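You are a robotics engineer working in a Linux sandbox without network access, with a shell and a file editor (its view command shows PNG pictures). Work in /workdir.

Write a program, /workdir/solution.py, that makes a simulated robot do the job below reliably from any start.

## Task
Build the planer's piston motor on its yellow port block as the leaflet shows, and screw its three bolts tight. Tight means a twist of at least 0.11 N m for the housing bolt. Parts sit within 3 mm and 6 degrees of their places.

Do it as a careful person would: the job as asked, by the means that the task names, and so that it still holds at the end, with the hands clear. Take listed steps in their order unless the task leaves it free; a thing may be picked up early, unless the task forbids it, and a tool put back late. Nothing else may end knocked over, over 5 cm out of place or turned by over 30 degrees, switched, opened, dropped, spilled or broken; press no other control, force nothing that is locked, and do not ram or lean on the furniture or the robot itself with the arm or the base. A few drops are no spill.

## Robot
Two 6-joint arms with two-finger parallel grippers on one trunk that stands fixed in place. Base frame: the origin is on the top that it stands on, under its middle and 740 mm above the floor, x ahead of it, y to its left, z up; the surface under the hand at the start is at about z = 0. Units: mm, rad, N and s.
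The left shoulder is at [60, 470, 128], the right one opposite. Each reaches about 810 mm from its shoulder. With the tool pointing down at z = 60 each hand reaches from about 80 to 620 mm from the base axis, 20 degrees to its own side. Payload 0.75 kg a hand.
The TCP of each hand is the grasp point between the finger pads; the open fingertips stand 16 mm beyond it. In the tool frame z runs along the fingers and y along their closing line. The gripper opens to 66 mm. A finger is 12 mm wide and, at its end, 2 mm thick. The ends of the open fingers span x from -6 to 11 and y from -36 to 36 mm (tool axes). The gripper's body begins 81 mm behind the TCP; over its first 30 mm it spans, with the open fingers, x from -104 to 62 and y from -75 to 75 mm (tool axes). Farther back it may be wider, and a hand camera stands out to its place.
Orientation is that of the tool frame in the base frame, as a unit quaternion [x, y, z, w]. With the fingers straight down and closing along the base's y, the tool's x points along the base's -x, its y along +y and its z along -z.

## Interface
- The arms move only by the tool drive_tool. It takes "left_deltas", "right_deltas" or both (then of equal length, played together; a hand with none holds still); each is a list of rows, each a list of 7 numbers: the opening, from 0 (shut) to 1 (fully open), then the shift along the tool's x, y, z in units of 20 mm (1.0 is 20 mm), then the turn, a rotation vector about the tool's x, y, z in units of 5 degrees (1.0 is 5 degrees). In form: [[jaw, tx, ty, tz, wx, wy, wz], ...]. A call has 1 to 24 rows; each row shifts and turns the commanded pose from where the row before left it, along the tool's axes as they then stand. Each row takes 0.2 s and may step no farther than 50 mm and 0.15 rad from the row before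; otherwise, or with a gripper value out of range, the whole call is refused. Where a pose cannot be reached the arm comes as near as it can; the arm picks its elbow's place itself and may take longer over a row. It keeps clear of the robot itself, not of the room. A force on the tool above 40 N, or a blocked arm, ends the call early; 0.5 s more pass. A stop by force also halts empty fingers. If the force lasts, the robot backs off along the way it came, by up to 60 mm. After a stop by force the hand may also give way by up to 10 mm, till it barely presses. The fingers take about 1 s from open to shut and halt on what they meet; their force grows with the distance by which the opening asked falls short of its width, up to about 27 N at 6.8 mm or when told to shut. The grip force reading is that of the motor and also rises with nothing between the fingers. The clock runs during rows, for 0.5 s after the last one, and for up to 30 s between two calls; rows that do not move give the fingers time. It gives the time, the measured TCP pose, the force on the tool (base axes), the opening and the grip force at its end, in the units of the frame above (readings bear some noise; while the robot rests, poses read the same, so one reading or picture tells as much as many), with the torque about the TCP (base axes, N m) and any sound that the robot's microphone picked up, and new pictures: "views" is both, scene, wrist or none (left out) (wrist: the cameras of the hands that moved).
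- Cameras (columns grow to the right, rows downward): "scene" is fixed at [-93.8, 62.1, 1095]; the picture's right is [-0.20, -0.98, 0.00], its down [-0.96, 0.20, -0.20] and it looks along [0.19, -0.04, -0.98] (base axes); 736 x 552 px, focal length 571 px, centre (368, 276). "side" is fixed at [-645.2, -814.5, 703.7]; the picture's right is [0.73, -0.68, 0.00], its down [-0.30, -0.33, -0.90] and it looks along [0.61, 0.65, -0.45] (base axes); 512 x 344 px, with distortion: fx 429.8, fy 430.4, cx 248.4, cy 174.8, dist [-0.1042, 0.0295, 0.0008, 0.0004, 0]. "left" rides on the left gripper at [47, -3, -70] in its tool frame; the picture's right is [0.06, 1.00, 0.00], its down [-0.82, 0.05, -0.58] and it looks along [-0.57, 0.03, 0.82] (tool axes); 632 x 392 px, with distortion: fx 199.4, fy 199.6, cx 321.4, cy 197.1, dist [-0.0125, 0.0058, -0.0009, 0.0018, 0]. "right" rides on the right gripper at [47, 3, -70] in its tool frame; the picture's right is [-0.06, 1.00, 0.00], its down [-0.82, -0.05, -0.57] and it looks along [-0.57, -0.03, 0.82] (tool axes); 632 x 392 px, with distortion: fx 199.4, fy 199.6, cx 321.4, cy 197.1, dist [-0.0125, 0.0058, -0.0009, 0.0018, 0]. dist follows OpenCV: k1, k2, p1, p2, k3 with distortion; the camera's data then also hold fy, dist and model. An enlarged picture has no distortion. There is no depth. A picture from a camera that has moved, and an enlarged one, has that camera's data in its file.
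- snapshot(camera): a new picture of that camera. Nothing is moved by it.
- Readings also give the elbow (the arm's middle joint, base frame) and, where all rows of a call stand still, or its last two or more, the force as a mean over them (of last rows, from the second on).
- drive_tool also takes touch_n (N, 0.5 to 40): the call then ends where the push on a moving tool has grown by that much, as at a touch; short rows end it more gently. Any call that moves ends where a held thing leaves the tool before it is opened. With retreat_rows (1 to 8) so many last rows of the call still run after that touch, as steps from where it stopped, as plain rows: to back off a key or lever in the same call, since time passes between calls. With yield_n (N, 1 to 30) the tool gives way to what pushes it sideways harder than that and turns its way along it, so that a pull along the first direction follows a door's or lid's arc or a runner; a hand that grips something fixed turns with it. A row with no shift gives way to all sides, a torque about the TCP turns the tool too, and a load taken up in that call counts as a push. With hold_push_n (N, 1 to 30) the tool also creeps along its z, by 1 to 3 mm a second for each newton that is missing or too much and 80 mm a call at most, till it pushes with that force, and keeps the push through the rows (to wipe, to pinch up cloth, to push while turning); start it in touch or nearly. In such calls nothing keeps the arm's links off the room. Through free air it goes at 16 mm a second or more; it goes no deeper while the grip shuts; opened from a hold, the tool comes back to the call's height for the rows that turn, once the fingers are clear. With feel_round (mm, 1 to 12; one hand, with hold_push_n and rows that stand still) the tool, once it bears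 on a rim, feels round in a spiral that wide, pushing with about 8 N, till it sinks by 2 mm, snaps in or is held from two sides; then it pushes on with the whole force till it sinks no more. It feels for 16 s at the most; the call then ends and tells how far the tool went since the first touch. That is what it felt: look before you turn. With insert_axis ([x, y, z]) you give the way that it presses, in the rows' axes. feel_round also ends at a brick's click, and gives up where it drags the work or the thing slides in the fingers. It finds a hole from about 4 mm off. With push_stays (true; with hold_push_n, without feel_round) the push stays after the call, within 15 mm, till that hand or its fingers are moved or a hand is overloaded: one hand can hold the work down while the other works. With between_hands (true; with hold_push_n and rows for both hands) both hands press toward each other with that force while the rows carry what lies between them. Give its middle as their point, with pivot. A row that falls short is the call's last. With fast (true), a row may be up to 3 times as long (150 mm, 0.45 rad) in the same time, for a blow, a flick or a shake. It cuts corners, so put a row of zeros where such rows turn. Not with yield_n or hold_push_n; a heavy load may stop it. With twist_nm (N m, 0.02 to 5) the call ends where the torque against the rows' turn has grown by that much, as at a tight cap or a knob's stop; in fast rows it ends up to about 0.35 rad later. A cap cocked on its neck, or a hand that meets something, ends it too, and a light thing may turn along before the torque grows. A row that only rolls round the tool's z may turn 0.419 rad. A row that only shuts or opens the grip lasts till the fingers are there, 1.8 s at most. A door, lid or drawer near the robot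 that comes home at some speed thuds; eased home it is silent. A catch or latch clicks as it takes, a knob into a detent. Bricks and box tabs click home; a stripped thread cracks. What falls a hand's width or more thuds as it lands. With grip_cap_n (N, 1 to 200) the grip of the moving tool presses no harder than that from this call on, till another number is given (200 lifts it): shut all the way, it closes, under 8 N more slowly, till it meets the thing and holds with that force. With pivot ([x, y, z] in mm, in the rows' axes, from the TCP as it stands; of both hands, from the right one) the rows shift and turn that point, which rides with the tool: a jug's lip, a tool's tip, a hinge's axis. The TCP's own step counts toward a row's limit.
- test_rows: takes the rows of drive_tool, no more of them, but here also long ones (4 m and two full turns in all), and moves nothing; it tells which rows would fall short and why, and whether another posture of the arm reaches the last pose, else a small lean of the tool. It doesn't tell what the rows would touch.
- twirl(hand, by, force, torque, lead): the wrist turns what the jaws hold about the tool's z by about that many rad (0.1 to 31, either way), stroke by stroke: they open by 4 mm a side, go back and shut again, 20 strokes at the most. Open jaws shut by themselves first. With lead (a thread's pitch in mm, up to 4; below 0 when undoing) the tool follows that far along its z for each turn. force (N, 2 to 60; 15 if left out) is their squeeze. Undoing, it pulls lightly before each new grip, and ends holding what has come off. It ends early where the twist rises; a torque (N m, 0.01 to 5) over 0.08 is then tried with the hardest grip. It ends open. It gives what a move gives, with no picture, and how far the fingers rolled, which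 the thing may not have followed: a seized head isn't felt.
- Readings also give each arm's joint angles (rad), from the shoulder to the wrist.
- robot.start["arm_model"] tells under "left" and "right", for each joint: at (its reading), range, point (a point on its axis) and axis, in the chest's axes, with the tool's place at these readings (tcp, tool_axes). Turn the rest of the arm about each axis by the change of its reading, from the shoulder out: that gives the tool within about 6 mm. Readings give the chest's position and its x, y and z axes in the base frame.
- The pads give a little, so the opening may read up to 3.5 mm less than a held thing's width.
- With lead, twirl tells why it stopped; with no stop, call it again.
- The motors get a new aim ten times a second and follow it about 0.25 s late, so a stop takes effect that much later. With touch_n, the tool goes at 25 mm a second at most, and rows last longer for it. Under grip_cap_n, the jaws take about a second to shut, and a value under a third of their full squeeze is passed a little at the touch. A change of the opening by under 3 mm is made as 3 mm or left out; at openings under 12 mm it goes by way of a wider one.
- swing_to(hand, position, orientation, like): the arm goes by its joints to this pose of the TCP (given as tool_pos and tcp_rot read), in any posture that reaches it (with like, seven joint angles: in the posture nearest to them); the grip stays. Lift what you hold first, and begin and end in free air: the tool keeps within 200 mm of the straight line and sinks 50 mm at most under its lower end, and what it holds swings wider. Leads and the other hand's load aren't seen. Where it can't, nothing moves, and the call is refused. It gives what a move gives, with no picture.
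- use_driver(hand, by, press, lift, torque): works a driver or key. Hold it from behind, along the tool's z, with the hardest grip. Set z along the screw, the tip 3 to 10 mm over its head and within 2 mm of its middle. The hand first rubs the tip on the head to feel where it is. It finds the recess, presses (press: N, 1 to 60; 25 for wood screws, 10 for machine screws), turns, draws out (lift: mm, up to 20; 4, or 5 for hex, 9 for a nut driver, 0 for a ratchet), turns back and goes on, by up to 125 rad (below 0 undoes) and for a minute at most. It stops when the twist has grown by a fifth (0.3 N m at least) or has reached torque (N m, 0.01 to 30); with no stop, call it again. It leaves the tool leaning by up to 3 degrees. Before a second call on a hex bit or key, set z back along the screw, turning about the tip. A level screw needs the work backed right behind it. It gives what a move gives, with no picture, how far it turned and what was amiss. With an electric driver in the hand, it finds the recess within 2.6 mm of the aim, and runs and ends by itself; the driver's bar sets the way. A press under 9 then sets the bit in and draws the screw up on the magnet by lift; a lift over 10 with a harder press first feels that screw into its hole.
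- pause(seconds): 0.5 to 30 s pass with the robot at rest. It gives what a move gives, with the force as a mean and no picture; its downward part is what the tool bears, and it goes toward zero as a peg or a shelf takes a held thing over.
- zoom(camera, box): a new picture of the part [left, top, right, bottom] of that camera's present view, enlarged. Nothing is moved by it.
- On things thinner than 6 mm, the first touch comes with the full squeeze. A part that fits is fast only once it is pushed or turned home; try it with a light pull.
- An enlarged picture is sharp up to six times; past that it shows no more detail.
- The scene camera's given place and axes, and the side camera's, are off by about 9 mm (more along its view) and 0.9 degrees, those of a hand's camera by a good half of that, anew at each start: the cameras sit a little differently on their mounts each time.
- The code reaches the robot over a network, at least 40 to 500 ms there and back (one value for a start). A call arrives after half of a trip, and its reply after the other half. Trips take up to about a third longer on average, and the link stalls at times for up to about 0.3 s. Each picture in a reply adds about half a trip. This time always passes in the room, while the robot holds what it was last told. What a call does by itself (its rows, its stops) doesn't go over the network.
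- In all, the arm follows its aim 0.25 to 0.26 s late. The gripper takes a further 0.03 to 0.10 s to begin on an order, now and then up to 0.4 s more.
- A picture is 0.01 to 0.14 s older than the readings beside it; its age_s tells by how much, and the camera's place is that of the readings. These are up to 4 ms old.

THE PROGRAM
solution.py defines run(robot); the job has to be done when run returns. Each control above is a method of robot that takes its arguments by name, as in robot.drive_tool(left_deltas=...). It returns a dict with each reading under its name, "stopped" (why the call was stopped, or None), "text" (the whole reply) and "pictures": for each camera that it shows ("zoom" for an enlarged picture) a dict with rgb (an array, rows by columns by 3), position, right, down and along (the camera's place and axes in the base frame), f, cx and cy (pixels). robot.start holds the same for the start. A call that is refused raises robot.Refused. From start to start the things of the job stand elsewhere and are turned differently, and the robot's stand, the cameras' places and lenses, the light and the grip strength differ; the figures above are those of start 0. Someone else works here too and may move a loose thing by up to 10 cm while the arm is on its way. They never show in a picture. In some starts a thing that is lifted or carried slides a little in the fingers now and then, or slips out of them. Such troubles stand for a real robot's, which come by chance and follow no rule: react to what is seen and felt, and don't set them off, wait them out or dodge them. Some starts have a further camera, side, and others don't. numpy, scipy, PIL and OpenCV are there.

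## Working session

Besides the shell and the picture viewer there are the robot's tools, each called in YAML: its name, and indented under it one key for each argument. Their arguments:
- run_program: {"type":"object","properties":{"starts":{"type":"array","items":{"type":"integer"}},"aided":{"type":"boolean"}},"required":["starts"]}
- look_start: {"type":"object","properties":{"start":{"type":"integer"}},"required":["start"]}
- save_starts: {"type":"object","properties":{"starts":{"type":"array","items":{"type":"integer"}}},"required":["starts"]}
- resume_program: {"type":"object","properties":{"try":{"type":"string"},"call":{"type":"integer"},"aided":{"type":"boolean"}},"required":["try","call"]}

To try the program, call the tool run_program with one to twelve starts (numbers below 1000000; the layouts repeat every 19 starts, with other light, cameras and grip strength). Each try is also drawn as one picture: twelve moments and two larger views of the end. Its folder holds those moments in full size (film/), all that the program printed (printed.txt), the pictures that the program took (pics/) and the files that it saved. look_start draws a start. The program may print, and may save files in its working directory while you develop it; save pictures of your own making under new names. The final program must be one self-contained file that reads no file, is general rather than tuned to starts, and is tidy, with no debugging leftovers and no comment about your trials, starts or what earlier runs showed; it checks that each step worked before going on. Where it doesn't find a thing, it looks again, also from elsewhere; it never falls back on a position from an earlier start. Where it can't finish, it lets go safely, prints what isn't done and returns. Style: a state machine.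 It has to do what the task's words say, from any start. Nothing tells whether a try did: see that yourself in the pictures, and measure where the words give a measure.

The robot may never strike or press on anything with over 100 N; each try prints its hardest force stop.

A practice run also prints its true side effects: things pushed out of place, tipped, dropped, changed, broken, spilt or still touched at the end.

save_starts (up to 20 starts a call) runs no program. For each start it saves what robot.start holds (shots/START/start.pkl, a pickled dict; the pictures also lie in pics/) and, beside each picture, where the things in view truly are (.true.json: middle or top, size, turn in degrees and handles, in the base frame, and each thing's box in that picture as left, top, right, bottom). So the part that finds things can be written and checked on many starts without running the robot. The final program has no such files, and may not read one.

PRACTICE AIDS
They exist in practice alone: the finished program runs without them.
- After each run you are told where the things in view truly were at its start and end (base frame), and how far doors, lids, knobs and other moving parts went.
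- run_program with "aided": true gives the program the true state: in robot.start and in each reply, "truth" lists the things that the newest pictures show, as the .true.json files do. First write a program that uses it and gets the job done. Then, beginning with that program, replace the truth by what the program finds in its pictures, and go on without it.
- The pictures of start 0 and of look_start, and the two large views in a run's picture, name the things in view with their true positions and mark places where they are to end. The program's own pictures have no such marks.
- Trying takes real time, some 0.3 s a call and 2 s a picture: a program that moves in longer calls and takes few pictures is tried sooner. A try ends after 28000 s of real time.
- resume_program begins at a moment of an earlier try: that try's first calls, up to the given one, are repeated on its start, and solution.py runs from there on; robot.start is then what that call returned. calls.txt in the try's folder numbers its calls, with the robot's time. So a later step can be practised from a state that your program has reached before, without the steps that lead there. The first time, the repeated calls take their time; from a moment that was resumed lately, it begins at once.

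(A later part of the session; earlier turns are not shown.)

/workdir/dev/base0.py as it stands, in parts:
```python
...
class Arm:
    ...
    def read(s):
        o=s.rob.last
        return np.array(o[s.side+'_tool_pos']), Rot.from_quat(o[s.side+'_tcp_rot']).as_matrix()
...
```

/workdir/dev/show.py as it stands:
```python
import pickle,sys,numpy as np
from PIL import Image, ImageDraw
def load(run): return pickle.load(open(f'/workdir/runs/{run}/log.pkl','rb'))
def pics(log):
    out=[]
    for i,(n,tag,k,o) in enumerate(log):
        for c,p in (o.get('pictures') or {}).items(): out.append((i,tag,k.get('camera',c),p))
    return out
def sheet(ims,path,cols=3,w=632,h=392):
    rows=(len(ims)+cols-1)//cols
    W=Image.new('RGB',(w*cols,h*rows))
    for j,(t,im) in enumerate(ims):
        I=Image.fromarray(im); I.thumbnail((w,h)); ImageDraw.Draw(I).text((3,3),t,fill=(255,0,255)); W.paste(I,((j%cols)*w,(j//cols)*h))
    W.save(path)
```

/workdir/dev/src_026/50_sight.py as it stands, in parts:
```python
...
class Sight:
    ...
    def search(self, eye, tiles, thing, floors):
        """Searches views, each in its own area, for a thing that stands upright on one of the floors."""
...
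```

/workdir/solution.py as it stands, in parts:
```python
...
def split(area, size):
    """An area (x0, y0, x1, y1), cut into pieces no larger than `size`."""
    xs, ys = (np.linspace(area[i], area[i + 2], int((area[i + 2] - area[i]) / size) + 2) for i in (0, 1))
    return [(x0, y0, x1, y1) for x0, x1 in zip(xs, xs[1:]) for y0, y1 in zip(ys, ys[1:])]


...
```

```bash
cd /workdir; ls runs/042_start1/pics/*.png | tail -32 | xargs -n1 basename | tr '\n' ' '; cat dev/lib.py | head -70; cat dev/d1.py
```

```text
091_zoom.png 097_zoom.png 106_zoom.png 115_zoom.png 120_zoom.png 128_zoom.png 130_zoom.png 134_zoom.png 136_zoom.png 140_zoom.png 147_zoom.png 161_zoom.png 165_zoom.png 166_zoom.png 171_zoom.png 172_zoom.png 177_zoom.png 178_zoom.png 182_zoom.png 183_zoom.png 188_zoom.png 189_zoom.png 193_zoom.png 194_zoom.png 199_zoom.png 200_zoom.png 204_zoom.png 205_zoom.png 210_zoom.png 211_zoom.png 215_zoom.png 216_zoom.png import glob,sys,pickle,json,os,time
sys.path.insert(0,'/workdir/dev')
for _f in sorted(glob.glob('/workdir/src/*.py')): exec(compile(open(_f).read(),_f,'exec'))
from show import load,pics,sheet
from PIL import Image
np.set_printoptions(linewidth=200,suppress=True,precision=2)
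SH={v.name:v for v in list(globals().values()) if isinstance(v,Shape)}
class Run:
    def __init__(s,name):
        s.dir=glob.glob('/workdir/runs/'+name)[0]; s.log,s.fits=pickle.load(open(s.dir+'/log.pkl','rb')); s.by={e[0]:e for e in s.log}
        z=s.zooms(); f=sorted(glob.glob(s.dir+'/pics/*_zoom.png'),key=lambda n:int(os.path.basename(n).split('_')[0])); s.files=dict(zip(z,f[-len(z):]))
    def zooms(s): return [e[0] for e in s.log if e[1]=='zoom']
    def view(s,call):
        p=dict(s.by[call][4]['cam']); p['rgb']=np.array(Image.open(s.files[call]).convert('RGB')); v=View(p); v.call=call
        for f in s.fits:
            if f['call']==call: v.mask=cv2.imdecode(f['mask'],0); break
        return v
    def draw(s,call,k=1.5,prior=False,crop=None):
        v=s.view(call); im=cv2.resize(v.rgb,None,fx=k,fy=k,interpolation=cv2.INTER_CUBIC); t=str(call)
        for f in s.fits:
            if f['call']==call and f['shape'] in SH:
                oth=[(SH[n],T) for n,T in f['others'] if n in SH]
                if prior: overlay(v,SH[f['shape']],f['prior'],oth,k,(255,0,0),im)
                overlay(v,SH[f['shape']],f['T'],oth,k,(0,255,0),im); t+=' %s %.2f'%(f['shape'].split()[-1],f['support'])
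        return t,im
def overlay(view,shape,T,others=(),k=2,color=(0,255,0),im=None):
    if im is None: im=cv2.resize(view.rgb,None,fx=k,fy=k,interpolation=cv2.INTER_CUBIC)
    p,t=visible_edges(view,shape,T,others)
    for u,v in np.round((view.project(p)+.5)*k-.5).astype(int): im[v,u]=color
    return im
def crop_to(im,view,shape,T,k=2,pad=20):
    p,t=visible_edges(view,shape,T); q=(view.project(p)+.5)*k
    a=np.maximum(q.min(0)-pad,0).astype(int); b=(q.max(0)+pad).astype(int)
    return im[a[1]:b[1],a[0]:b[0]]
def rectify(v,T,w,z0,z1,k=8,gain=1.0):
    """view resampled on the plane through the part's axis that faces the camera, with a mm grid"""
    eye=inv(T)[:3,3]; d=eye[:2]/np.hypot(*eye[:2]); side=np.array([-d[1],d[0],0])
    xs=np.arange(-w,w,1/k); zs=np.arange(z1,z0,-1/k); P=xs[None,:,None]*side+zs[:,None,None]*UP
    im=v.sample(v.rgb,v.project(apply(T,P))); im=(255*(im/255.)**(1/gain)).astype('u1')
    for z in range(int(z0)+1,int(z1)):
        y=int((z1-z)*k); im[y,:(16 if z%5==0 else 6)]=(255,0,0); im[y,-(16 if z%5==0 else 6):]=(255,0,0)
        if z%5==0:
            im[y,::4]=(255,0,0); cv2.putText(im,str(z),(17,y+4),0,.4,(255,0,255))
    for x in range(-int(w)+1,int(w)):
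        u=int((x+w)*k); im[::(4 if x%5==0 else 10**9),u]=(0,255,0)
        for z in range(int(z0)//10*10+10,int(z1),10): y=int((z1-z)*k); im[max(y-3,0):y+3,u]=(0,255,0)
    return im,np.hypot(*eye[:2]),eye[2]
def samples(runs,shape,least=0.2,cam=None,minf=0):
    out=[]
    for name in runs:
        r=Run(name)
        for f in r.fits:
            c=r.by[f['call']][3]['camera']
            if f['shape']==shape and f['support']>least and c!='scene' and r.by[f['call']][4]['cam']['f']>minf:
                out.append([r.view(f['call']),f['T'].copy(),[(SH[n],T) for n,T in f['others'] if n in SH],name[:3]+name[9:]+':%d'%f['call'],f['prior']])
    return out
def bundle(make,p0,S,sigmas=(4,3,2,2,1.4,1.4,1,1,.8,.8),sp=1.5,pose_sd=(10,10,10,.05,.05,.05),use_prior=False):
    names=list(p0); th=np.array([p0[k] for k in names],float); t0=th.copy(); n=len(th)
    for sigma in sigmas:
        sh=make(**dict(zip(names,th))); alt=[make(**dict(zip(names,th+1e-4*np.eye(n)[i]))) for i in range(n)]
        N=n+6*len(S); A=np.zeros((N,N)); b=np.zeros(N); A[:n,:n]=np.eye(n)/sp**2; b[:n]=(t0-th)/sp**2; sup=[]
        for k,s in enumerate(S):
            v,T,oth=s[:3]; eye=inv(T)[:3,3]; P,Tn=sh.contours(eye); pts=apply(T,P); keep=np.flatnonzero((pts[:,2]>10)&v.shows(v.project(pts)))
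            for (sc,pl),sl in [(o,-1.0) for o in oth]+[((sh,T),0.12)]:
                bk=inv(pl); keep=keep[~sc.hides(apply(bk,pts[keep]),bk[:3,3],sl)]
            pts=pts[keep]; an,no=v.normals(pts,Tn[keep]@T[:3,:3].T); off,st=v.crossings(an,no,int(2.5*sigma+2))
            vo=st*np.exp(-.5*(off/sigma)**2); tot=vo.sum(1); pull=(vo*off).sum(1)/(tot+1e-9); w=tot/(tot+.25)/(6*sigma**2); sup.append(vo.max(1).mean())
            J=pixel_jacobian(v,pts,no,T[:3,3]); D=np.zeros((len(keep),n))
            for i,a in enumerate(alt):
                Q=list(a.contours(eye))[0]
from lib import *
r=Run(sys.argv[1]); k=float(sys.argv[2])
ims=[r.draw(int(c),k) if not c.startswith('r') else (c,cv2.resize(r.view(int(c[1:])).rgb,None,fx=k,fy=k,interpolation=cv2.INTER_CUBIC)) for c in sys.argv[3:]]
sheet(ims,'/workdir/pics/c1.png',2 if len(ims)>1 else 1,int(632*k),int(392*k))
```

```bash
cd /workdir/dev; python3 d1.py 042_start1 1.3 122 r134 r139 r138
```

```text
(no output)
```

View /workdir/pics/c1.png

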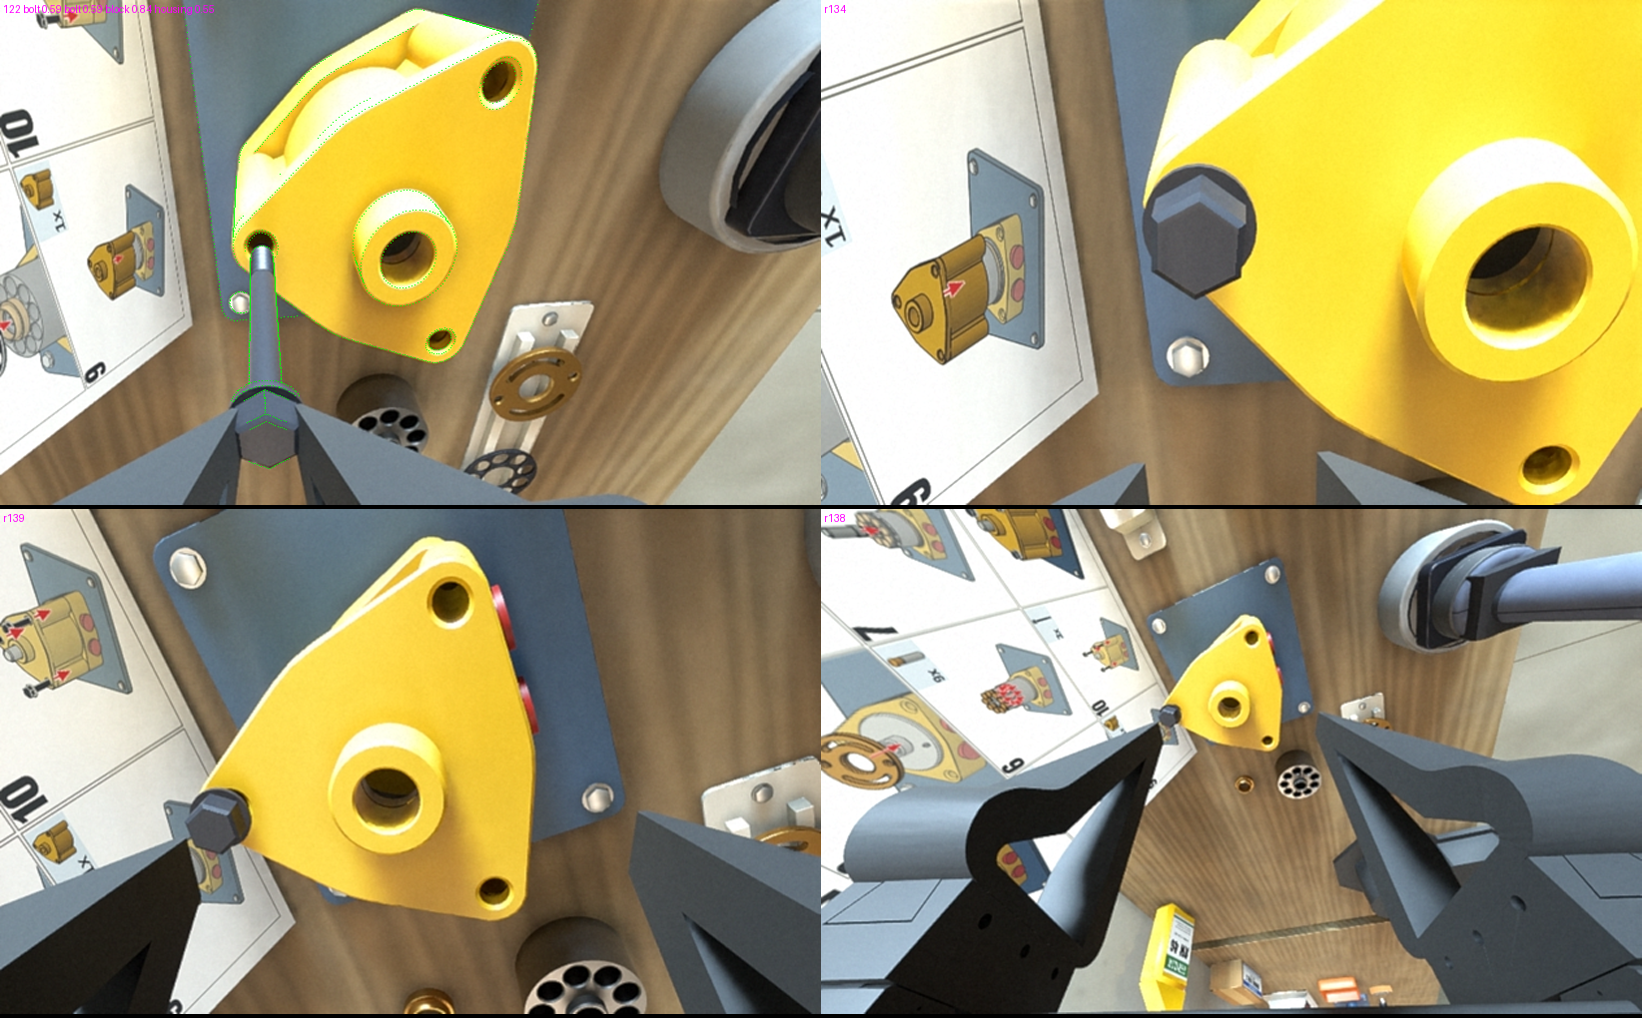

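```bash
cd /workdir; cat > dev/rel.py <<'E'
import glob,re,os
rows=[]
for d in sorted(glob.glob('/workdir/runs/*/notes.txt')):
    L=open(d).read().split('\n'); i=0
    while i<len(L):
        if 'STATE fit housing bolt' in L[i]:
            j=i+1; ev=[]; h=None; st=0
            while j<len(L):
                if 'STATE' in L[j]:
                    if 'STATE check' in L[j] and st==0: st=1
                    else: break
                if re.search(r' h (sink|insert|enter)',L[j]): h=L[j]
                if re.search('STOPPED|TROUBLE|DROPPED',L[j]): ev.append(L[j][:110])
                if 'PLACED' in L[j]: ev.append(L[j].split('bolt')[1])
                j+=1
            print(d.split('/')[3],(h or '').split(']',1)[-1][:70],'|',' ; '.join(ev))
            i=j
        else: i+=1
E
python3 dev/rel.py | cut -c1-260 | grep -v "^042" | awk '{print}' | head -150; grep -n "bolt, \[" -A1 runs/0{1,2,3}*_start*/solution.py | grep -i "level" | sed 's/_start[0-9]*.solution.py.[0-9]*.//' | sort -u | cut -c1-170
```

```text
025_start12   h insert z42 [-1.43  0.86 -0.69] F [-2.0, -4.3, 1.2] |  [-0.05  0.69  0.07] [ 0.49 -0.06 -0.24]
025_start12   h insert z42 [0.22 3.   0.68] F [0.8, 3.6, 2.5] |  [-0.25  0.54  0.69] [ 0.28 -0.21  0.42]
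025_start12   h sink z41 [ 0.28  0.75 10.29] F [0.5, 2.7, 0.5] | [653] drive_tool STOPPED stopped in row 6 (right hand): the force on the tool passed its limit at 40 N (the re ; [653] TROUBLE fit housing bolt 1 Trouble('stopped in row 6 (right hand): the force
025_start12   h sink z123 [ 1.5   2.82 10.01] F [0.2, 0.8, -1.2] | [658] TROUBLE fit housing bolt 1 Trouble('the housing bolt is held up')
025_start12   h insert z41 [ 1.13  1.36 -0.45] F [0.3, -0.7, -1.2] |  [-0.1   0.43  0.46] [ 0.39 -0.06  0.37]
025_start13   h insert z42 [ 4.61  1.54 -1.56] F [1.0, -0.7, -1.4] |  [-0.02  1.07  0.96] [0.31 0.08 0.7 ]
025_start13   h insert z41 [ 0.33  3.04 -0.85] F [0.8, 3.4, 1.2] |  [0.17 0.85 1.28] [ 0.2  -0.03 -0.16]
025_start13   h insert z42 [-0.25  3.01 -1.96] F [0.4, 2.4, 3.3] |  [-0.24  0.97  0.06] [ 0.25 -0.07 -1.33]
026_start19   h insert z42 [-0.39  2.87  3.22] F [-1.4, -3.4, -2.1] |  [0.1  0.85 0.12] [0.26 0.06 1.35]
026_start19   h insert z42 [-0.25  1.58  4.2 ] F [-0.7, 0.1, -2.3] |  [-0.49  0.22  0.31] [-0.14  0.06 -4.65]
026_start19   h insert z43 [-0.27  1.5   3.09] F [1.5, 2.5, 1.0] |  [ 0.61  0.74 -0.3 ] [0.31 0.1  3.16]
026_start21   h insert z42 [-1.04  2.33  4.09] F [1.3, 0.9, -0.4] |  [0.09 0.59 0.51] [ 0.14 -0.06 -0.04]
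026_start21   h insert z42 [-0.34  1.66  4.68] F [1.5, 5.7, 1.6] |  [0.01 0.67 0.57] [-0.03 -0.09 -2.49]
026_start21   h sink z42 [-0.9   3.52 78.92] F [0.6, 2.9, 11.7] | [610] TROUBLE fit housing bolt 1 Trouble('the housing bolt is held up')
026_start21   h insert z42 [-0.25  4.95  7.12] F [1.2, 7.0, 0.3] | [631] TROUBLE fit housing bolt 1 Trouble('the housing bolt does not reach its seat')
026_start21   h insert z42 [-0.08  3.86  4.94] F [0.8, 1.9, -2.3] |  [-0.26  0.91 -0.06] [-0.07 -0.1  -0.92]
026_start24   h insert z42 [0.06 2.24 1.31] F [1.3, 1.4, 0.4] |  [ 0.05  0.87 -0.3 ] [ 0.29  0.02 -2.18]
026_start24   h insert z41 [-0.32  1.62  4.15] F [-0.1, 0.4, -1.2] |  [-0.14  0.58  0.6 ] [-0.01 -0.05 -0.53]
026_start24   h insert z42 [-0.83  2.08  3.76] F [-0.8, -0.7, -3.0] |  [ 0.38  0.71 -0.42] [ 0.1  -0.14  4.43]
026_start25   h insert z42 [-0.2   2.3   2.22] F [-0.1, 0.5, -0.6] |  [-0.23  0.42 -1.57] [ 0.01 -0.08  3.1 ]
026_start25   h insert z42 [-1.26  2.06  5.24] F [0.3, 2.8, 0.2] |  [-0.26  0.53  0.12] [-0.08 -0.28 -2.28]
026_start25   h insert z42 [-0.6   1.74  5.65] F [-0.2, -2.3, -2.6] |  [ 0.06  0.36 -0.67] [ 0.04 -0.05 -4.1 ]
026_start27   h insert z43 [-0.19  2.73  2.73] F [0.3, 1.3, -1.3] |  [-0.24  0.66 -0.02] [ 0.37 -0.05 -2.15]
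026_start27   h insert z42 [-0.55  1.97  2.41] F [0.5, 0.9, -0.8] |  [-0.49  0.8   0.19] [ 0.02 -0.14 -5.45]
026_start27   h insert z42 [-0.53  3.85  3.01] F [0.8, 2.7, 1.1] |  [-0.47  0.67 -0.21] [ 0.11 -0.15 -0.76]
027_start28   h sink z43 [1.9  3.46 6.79] F [1.9, 4.1, 1.0] |  [0.09 0.64 0.18] [ 0.15  0.05 -1.65]
027_start28   h sink z42 [-2.03  3.66 22.76] F [-1.1, -2.3, -1.5] | [712] TROUBLE fit housing bolt 2 Trouble('the housing bolt is held up')
027_start28   h sink z42 [0.82 2.48 4.61] F [-0.4, -1.3, -1.7] |  [-0.25  0.53  0.26] [ 0.13 -0.18 -0.05]
027_start28   h sink z42 [0.41 0.93 3.42] F [-0.5, -0.3, -0.3] |  [-0.17  0.56  0.31] [ 0.39  0.06 -1.03]
027_start31   h sink z41 [0.45 0.23 3.62] F [-0.1, -1.1, -2.4] |  [-0.16  0.53  0.25] [ 0.37 -0.08 -1.01]
027_start31   h sink z41 [-0.86 -0.12  2.96] F [-0.8, -1.3, -2.1] |  [-0.21  1.05  0.14] [  0.1   -0.12 -19.96]
027_start31   h sink z41 [ 0.19 -1.3   4.14] F [1.2, 2.0, -1.0] |  [-0.12  0.97  0.17] [ 0.31 -0.11 13.11]
027_start32   h sink z41 [ 0.66 -0.54  4.13] F [1.4, 2.2, -0.3] |  [ 0.1   0.47 -0.04] [0.36 0.06 1.47]
027_start32   h sink z42 [ 0.08 -0.46  2.79] F [-0.2, -1.1, -1.0] |  [0.02 0.55 0.34] [ 0.1  -0.02  0.55]
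027_start32   h sink z42 [ 0.85 -0.88  3.6 ] F [-0.4, -0.6, -0.5] |  [-0.13  0.49  0.1 ] [ 0.26  0.03 -0.56]
027_start33   h sink z42 [-0.27 -0.07  2.96] F [-1.3, -3.2, -2.5] |  [0.27 0.05 0.47] [-0.01 -0.09 -1.7 ]
027_start33   h sink z41 [0.48 0.88 5.45] F [-0.4, -0.1, -0.7] |  [-0.15  0.67  1.3 ] [ 0.04 -0.18 -0.55]
027_start33   h sink z41 [ 0.47 -0.05  4.14] F [0.8, 1.1, -0.7] |  [-0.31  0.9   0.47] [  0.39  -0.02 -13.04]
027_start34   h sink z43 [-0.42  0.56  5.86] F [-1.2, -2.3, -1.7] |  [0.09 0.6  0.32] [ 0.32 -0.07  1.58]
027_start34   h sink z42 [-0.01  1.68  7.05] F [0.4, 3.5, 1.2] |  [-0.28  0.67  0.71] [ 0.21 -0.11  1.48]
027_start34   h sink z42 [-0.52  0.86  4.36] F [0.4, 4.3, 1.2] |  [0.01 0.56 0.77] [ 0.46  0.13 -2.38]
027_start35   h sink z42 [ 0.3  -0.68  3.84] F [-1.3, -1.5, -2.7] |  [-0.26  0.9  -0.05] [ 0.45 -0.16 12.22]
027_start35   h sink z42 [-1.19  0.34  5.04] F [-0.8, -0.9, -1.5] |  [-0.09  0.99  0.9 ] [ 0.16 -0.16 -1.98]
027_start35   h sink z42 [-0.06 -1.18  2.82] F [-0.4, -2.1, -2.5] |  [-0.64  1.18  0.55] [ 0.37 -0.1  -3.45]
028_start2  | [755] DROPPED housing bolt row 1 of 22 [ 242.11 -215.34  215.13] ; [755] TROUBLE fit housing bolt 3 Trouble('rehearsed drop')
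028_start2   h sink z43 [-0.02 -1.49  2.34] F [-1.2, -3.0, -2.2] |  [0.05 0.5  0.37] [ 0.22 -0.03  3.37]
028_start2  | [814] DROPPED housing bolt row 10 of 28 [205.15 -91.45 247.17] ; [814] TROUBLE fit housing bolt 2 Trouble('rehearsed drop')
028_start2   h sink z43 [ 0.29 -0.55 23.32] F [0.7, 0.1, -1.7] | [874] TROUBLE check housing bolt 2 Trouble('the housing bolt is not where it should be') ;  [ 0.02 -0.03  0.05] [ 0.  0. -0.]
028_start2  | [1326] DROPPED housing bolt row 16 of 29 [195.16 -39.93 286.  ] ; [1326] TROUBLE fit housing bolt 1 Trouble('rehearsed drop')
028_start5   h sink z42 [-0.54  0.05  4.55] F [-1.0, -0.4, -1.7] |  [-0.32  0.91  0.08] [ 0.24 -0.15 27.5 ]
028_start5   h sink z41 [0.66 1.91 3.23] F [1.9, 7.0, 1.3] |  [-0.6   0.77  0.45] [ 0.07 -0.29 -0.6 ]
028_start5   h sink z42 [0.64 0.42 4.37] F [-0.5, -1.8, -1.6] |  [0.04 0.87 0.32] [ 0.29 -0.09  2.07]
037_start0  | [768] DROPPED housing bolt row 5 of 22 [ 254.17 -159.14  244.75] ; [768] TROUBLE fit housing bolt 3 Trouble('rehearsed drop')
037_start0  | [814] DROPPED housing bolt row lift [ 244.15 -260.67  154.53] ; [814] TROUBLE fit housing bolt 3 Trouble('rehearsed drop')
037_start0   h sink z43 [-0.32  0.61  3.7 ] F [0.0, 0.7, -1.2] |  [0.36 0.64 0.15] [-0.04 -0.11  0.44]
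037_start0  | [882] DROPPED housing bolt row 11 of 22 [ 205.82 -107.54  242.63] ; [882] TROUBLE fit housing bolt 2 Trouble('rehearsed drop')
037_start3  | [936] DROPPED housing bolt row lift [ 242.22 -209.73  153.6 ] ; [936] TROUBLE fit housing bolt 3 Trouble('rehearsed drop')
037_start3   h sink z42 [0.19 0.58 3.08] F [-1.7, -4.2, -2.3] |  [-0.02  0.67  0.72] [ 0.31  0.03 -6.81]
037_start3  | [997] DROPPED housing bolt row 8 of 28 [ 221.87 -132.96  245.54] ; [997] TROUBLE fit housing bolt 2 Trouble('rehearsed drop')
037_start3  | [1075] DROPPED housing bolt row 8 of 22 [ 216.19 -175.83  243.14] ; [1075] TROUBLE fit housing bolt 2 Trouble('rehearsed drop')
037_start4  | [740] DROPPED housing bolt row lift [ 266.09 -222.59  153.47] ; [740] TROUBLE fit housing bolt 3 Trouble('rehearsed drop')
037_start4   h sink z41 [0.05 0.5  2.84] F [0.2, 0.3, -1.0] |  [-0.3   1.36 -0.11] [  0.21   0.16 -27.52]
037_start4  | [802] DROPPED housing bolt row lift [ 251.62 -255.95  155.12] ; [802] TROUBLE fit housing bolt 2 Trouble('rehearsed drop')
037_start4   h sink z42 [-0.95  0.9   2.94] F [1.2, 6.5, 2.1] |  [-0.58  0.74  0.22] [  0.25  -0.09 -14.57]
037_start4  | [860] DROPPED housing bolt row 2 of 22 [ 253.59 -308.38  244.56] ; [860] TROUBLE fit housing bolt 1 Trouble('rehearsed drop')
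037_start4   h sink z42 [-0.38  1.5   4.53] F [0.0, 0.9, -1.2] |  [-0.14  0.26  0.08] [ 0.2   0.08 -3.71]
037_start5   h sink z42 [ 0.69 -0.03  4.99] F [-0.6, -1.2, -0.9] |  [-0.15  0.64  0.38] [ 0.33 -0.1   9.88]
037_start5   h sink z42 [0.24 0.71 5.7 ] F [0.4, 1.2, -0.7] |  [-0.17  1.02  0.13] [ 0.08 -0.26 14.64]
037_start5   h sink z42 [ 0.57 -0.24  2.82] F [-0.9, -1.0, -3.2] |  [-0.22  0.77 -0.01] [ 0.24 -0.04  0.55]
040_start0   h sink z43 [ 0.02 -1.24  2.27] F [-0.7, -2.4, -2.4] |  [ 0.04  1.   -0.18] [0.19 0.02 1.21]
040_start0   h sink z42 [-0.78  0.52  3.3 ] F [-0.2, 2.5, -2.3] |  [0.32 0.7  0.18] [-0.02 -0.2   7.43]
040_start0   h sink z42 [-0.9   1.19  3.66] F [-1.0, -1.1, -1.6] |  [0.01 0.68 0.03] [ 0.17 -0.11 -0.68]
040_start3   h sink z42 [0.69 0.06 3.39] F [0.7, 1.1, -0.8] |  [0.01 0.47 0.49] [ 0.36  0.04 -0.05]
040_start3   h sink z42 [0.31 0.16 4.25] F [-0.5, -3.5, -3.1] |  [0.19 0.96 0.99] [ 0.13 -0.05 -5.19]
040_start3   h sink z42 [1.28 1.16 4.05] F [0.0, 3.0, 1.1] |  [-0.26  1.09  0.39] [ 0.21 -0.04  2.01]
040_start5   h sink z42 [-0.16 -1.12  4.4 ] F [0.6, 0.0, -1.1] | [615] drive_tool STOPPED stopped in row 1 (right hand): the force on the tool passed its limit at 40 N (the re ; [615] TROUBLE fit housing bolt 3 Trouble('stopped in row 1 (right hand): the force
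040_start5   h sink z41 [ 1.35  1.6  60.  ] F [-0.4, -1.8, 0.2] | [729] TROUBLE fit housing bolt 2 Trouble('the housing bolt is held up')
040_start5   h sink z41 [0.75 0.29 2.23] F [0.5, 0.3, 0.1] |  [-0.08  0.73  1.06] [ 0.2  -0.19  0.54]
040_start5  | [760] DROPPED housing bolt row 1 of 22 [ 241.22 -300.72  218.18] ; [760] TROUBLE fit housing bolt 1 Trouble('rehearsed drop')
040_start5  | [787] DROPPED housing bolt row 8 of 22 [ 208.16 -172.77  244.8 ] ; [787] TROUBLE fit housing bolt 1 Trouble('rehearsed drop')
040_start5  | [933] DROPPED housing bolt row lift [ 212.27 -298.18  181.22] ; [933] TROUBLE fit housing bolt 1 Trouble('rehearsed drop')
runs/025            *[Step(bolt, [Level(housing, 80, lug)], Level(housing, -2, lug), [block, housing])
runs/026            *[Step(bolt, [Level(housing, 80, lug)], Level(housing, -2, lug), [block, housing], 83, 3.5)
runs/027            *[Step(bolt, [Level(housing, 80, lug)], Level(housing, -2, lug), [block, housing], 83, 3.5)
runs/028            *[Step(bolt, [Level(housing, 80, lug)], Level(housing, -2, lug), [block, housing], 83, 3.5)
runs/029            *[Step(bolt, [Level(housing, 80, lug)], Level(housing, -2, lug), [block, housing], 83, 3.5)
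runs/030            *[Step(bolt, [Level(housing, 80, lug)], Level(housing, -2, lug), [block, housing], 83, 3.5)
runs/031            *[Step(bolt, [Level(housing, 80, lug)], Level(housing, -2, lug), [block, housing], 83, 3.5)
runs/032            *[Step(bolt, [Level(housing, 80, lug)], Level(housing, -2, lug), [block, housing], 83, 3.5)
runs/033            *[Step(bolt, [Level(housing, 80, lug)], Level(housing, -2, lug), [block, housing], 83, 3.5)
runs/034            *[Step(bolt, [Level(housing, 80, lug)], Level(housing, -2, lug), [block, housing], 83, 3.5)
runs/035            *[Step(bolt, [Level(housing, 80, lug)], Level(housing, -2, lug), [block, housing], 83, 3.5)
runs/036            *[Step(bolt, [Level(housing, 80, lug)], Level(housing, -2, lug), [block, housing], 83, 3.5)
runs/037            *[Step(bolt, [Level(housing, 80, lug)], Level(housing, -2, lug), [block, housing], 83, 3.5)
runs/038            *[Step(bolt, [Level(housing, 80, lug)], Level(housing, -2, lug), [block, housing], 83, 3.5)
runs/039            *[Step(bolt, [Level(housing, 80, lug)], Level(housing, -2, lug), [block, housing], 83, 3.5)
```

```bash
cd /workdir; grep -h "REL" runs/042_start[0-5]/notes.txt | python3 -c "
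import sys,re,numpy as np
rows=[]
for l in sys.stdin:
    m=re.search(r'REL (KICK )?\[([^\]]*)\] (\S+) (\S+) (\S+)',l)
    if not m: continue
    d=[float(x) for x in m[2].split()]; w=float(m[3])
    try: y0,y1=float(m[4]),float(m[5])
    except: y0=y1=np.nan
    rows.append(d+[w,y0,y1,bool(m[1])])
R=np.array(rows); np.set_printoptions(suppress=True,precision=1,linewidth=200)
print(len(R),'held',(R[:,3]>10).sum())
H=R[R[:,3]>10]
for lo,hi in((0,3),(3,5),(5,8),(8,20)):
    S=H[(H[:,2]>=lo)&(H[:,2]<hi)]; print(lo,hi,len(S),'off>1.2:',(np.hypot(S[:,0],S[:,1])>1.2).sum(),'jumps',(abs(S[:,4]-S[:,5])>2).sum())
print(R[(abs(R[:,4]-R[:,5])>1.5)|(R[:,6]>0)])
print(np.unique(np.round(R[:,3]),return_counts=True))
"; grep -nE "REL|TROUBLE|STOPPED|truth motor" runs/042_start5/notes.txt | cut -c1-150 | grep -B8 -A4 -E "KICK|silent" | head -70
```

```text
276 held 276
0 3 99 off>1.2: 18 jumps 0
3 5 118 off>1.2: 66 jumps 0
5 8 36 off>1.2: 16 jumps 2
8 20 21 off>1.2: 7 jumps 1
[[  1.    1.6   7.4  12.  -89.  -92.    0. ]
 [ -0.7   0.9   9.2  12.  -89.  -91.    0. ]
 [ -0.2  -1.1  11.7  12.  -91.  -93.    0. ]
 [ -1.2   1.4  12.9  12.2 -89.  -85.    0. ]
 [ -0.1  -0.    7.   12.  -91.  -98.    0. ]
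 [  0.1   1.1   7.   12.  -89.  -91.    0. ]]
(array([12., 13., 14.]), array([271,   2,   3]))
```

```bash
cd /workdir; python3 - <<'E'
import pickle,sys
for run,a,b in(('025_start12',650,655),('040_start5',611,617)):
    L,F=pickle.load(open('runs/%s/log.pkl'%run,'rb'))
    for c,n,t,k,r in L:
        if a<=c<=b and n!='zoom':
            print(c,n,{a:(len(b) if isinstance(b,list) else b) for a,b in k.items()}, r.get('time'),r.get('right_tool_pos'),r.get('right_force'),r.get('right_ft_torque'),r.get('right_grip_width'),r.get('right_grasp_force'),r.get('stopped'))
            if r.get('stopped'): print(r['text'][:700])
E
grep -h -i -E "hardest|side eff|thread|click" runs/025_start12/printed.txt runs/040_start5/printed.txt | cut -c1-300; cat runs/036_start36/printed.txt | tail -20 | cut -c1-400
```

```text
650 drive_tool {'right_deltas': 8} 1135.5 [183.0, -33.3, 186.4] [-0.7, -1.7, -2.5] [0.09, -0.08, -0.06] 11.9 31.7 None
651 drive_tool {'right_deltas': 7} 1137.5 [183.8, -33.4, 174.3] [0.7, -1.4, -1.3] [0.04, 0.01, -0.01] 11.9 32.1 None
652 drive_tool {'right_deltas': 7} 1139.8 [183.3, -33.4, 160.4] [0.5, 2.7, 0.5] [0.05, -0.02, 0.01] 11.9 32.2 None
653 drive_tool {'right_deltas': 7} 1141.6 [183.7, -34.2, 150.3] [0.9, -1.6, -1.3] [0.13, 0.08, -0.02] 11.9 32.2 stopped in row 6 (right hand): the force on the tool passed its limit at 40 N (the readings are from after the stop); the commanded pose is now the measured one
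time: 1141.6
left_tool_pos: [355.2, 461.2, 241.7]
left_tcp_rot: [0.009, 0.999, -0.033, 0.036]
left_force: [0.1, -1.3, -0.3]
left_ft_torque: [-0.01, -0.01, -0.02]
left_grip_width: 39.2
left_grasp_force: 0.1
left_joint angles: [-0.017, -0.257, 0.0, 1.803, 0.07, 1.527, -0.037]
left_elbow: [42.0, 470.0, 433.0]
right_tool_pos: [183.7, -34.2, 150.3]
right_tcp_rot: [-0.699, 0.704, 0.073, 0.099]
right_force: [0.9, -1.6, -1.3]
right_ft_torque: [0.13, 0.08, -0.02]
right_grip_width: 11.9
right_grasp_force: 32.2
right_joint angles: [1.279, 0.182, 0.0, 1.62, 0.037, 1.096, -0.298]
right_elbow: [92.1, -362.0, 411.9]
right joints allow a turn about the tool's z of: [3.316, -2.618]
chest position: [-0.1, 0.1
654 drive_tool {'right_deltas': 16} 1145.5 [183.8, -33.5, 251.4] [-1.4, -2.1, -2.5] [0.12, -0.09, 0.01] 11.9 32.3 None
655 drive_tool {'right_deltas': 7} 1147.7 [182.5, -34.8, 261.5] [0.9, 0.1, -1.9] [0.04, -0.02, -0.03] 11.9 32.1 None
611 drive_tool {'right_deltas': 7} 1081.5 [252.9, 8.9, 178.6] [1.2, 1.3, 0.0] [-0.05, -0.01, -0.03] 12.0 21.9 None
612 drive_tool {'right_deltas': 7} 1083.6 [252.2, 8.2, 165.1] [1.0, 1.5, -0.4] [0.15, -0.1, -0.01] 12.0 22.2 None
613 drive_tool {'right_deltas': 7} 1085.7 [252.0, 7.5, 154.1] [0.6, 0.0, -1.1] [0.01, -0.05, -0.01] 12.0 22.3 None
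614 drive_tool {'right_deltas': 1} 1086.6 [252.0, 7.5, 154.2] [0.0, 0.8, -2.0] [0.1, -0.07, 0.0] 12.0 22.1 None
615 drive_tool {'right_deltas': 1} 1087.6 [251.1, 8.0, 154.2] [0.5, 0.8, 0.4] [-0.1, 0.08, 0.0] 18.4 0.0 stopped in row 1 (right hand): the force on the tool passed its limit at 40 N (the readings are from after the stop); the commanded pose is now the measured one
time: 1087.6
left_tool_pos: [355.1, 468.7, 244.1]
left_tcp_rot: [-0.005, 1.0, -0.009, 0.01]
left_force: [0.1, -0.5, 0.7]
left_mean force: [0.23, -0.41, -0.2]
left_ft_torque: [-0.01, -0.02, 0.04]
left_grip_width: 40.7
left_grasp_force: 0.0
left_joint angles: [-0.009, -0.223, 0.0, 1.761, 0.019, 1.587, 0.002]
left_elbow: [52.1, 470.0, 433.9]
right_tool_pos: [251.1, 8.0, 154.2]
right_tcp_rot: [-0.687, 0.717, 0.062, 0.1]
right_force: [0.5, 0.8, 0.4]
right_mean force: [0.88, 3.21, -2.23]
right_ft_torque: [-0.1, 0.08, 0.0]
right_grip_width: 18.4
right_grasp_force: 0.0
right_joint angles: [1.176, 0.394, 0.0, 1.286, 0.037, 1.227, -0.361]
right_elbow: [125.0, -313.2, 382.0]
right joints allow a turn a
616 drive_tool {'right_deltas': 7} 1089.8 [250.0, 7.0, 198.4] [-1.4, -3.3, -2.9] [0.08, -0.04, 0.02] 22.1 0.1 None
617 swing_to {'hand': 'right', 'position': 3, 'like': 7, 'orientation': 4} 1090.9 [249.3, 5.6, 203.5] [-0.9, -3.2, -3.2] [0.12, -0.02, -0.01] 22.1 0.1 None
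The motor is built and its bolts are tight.
```

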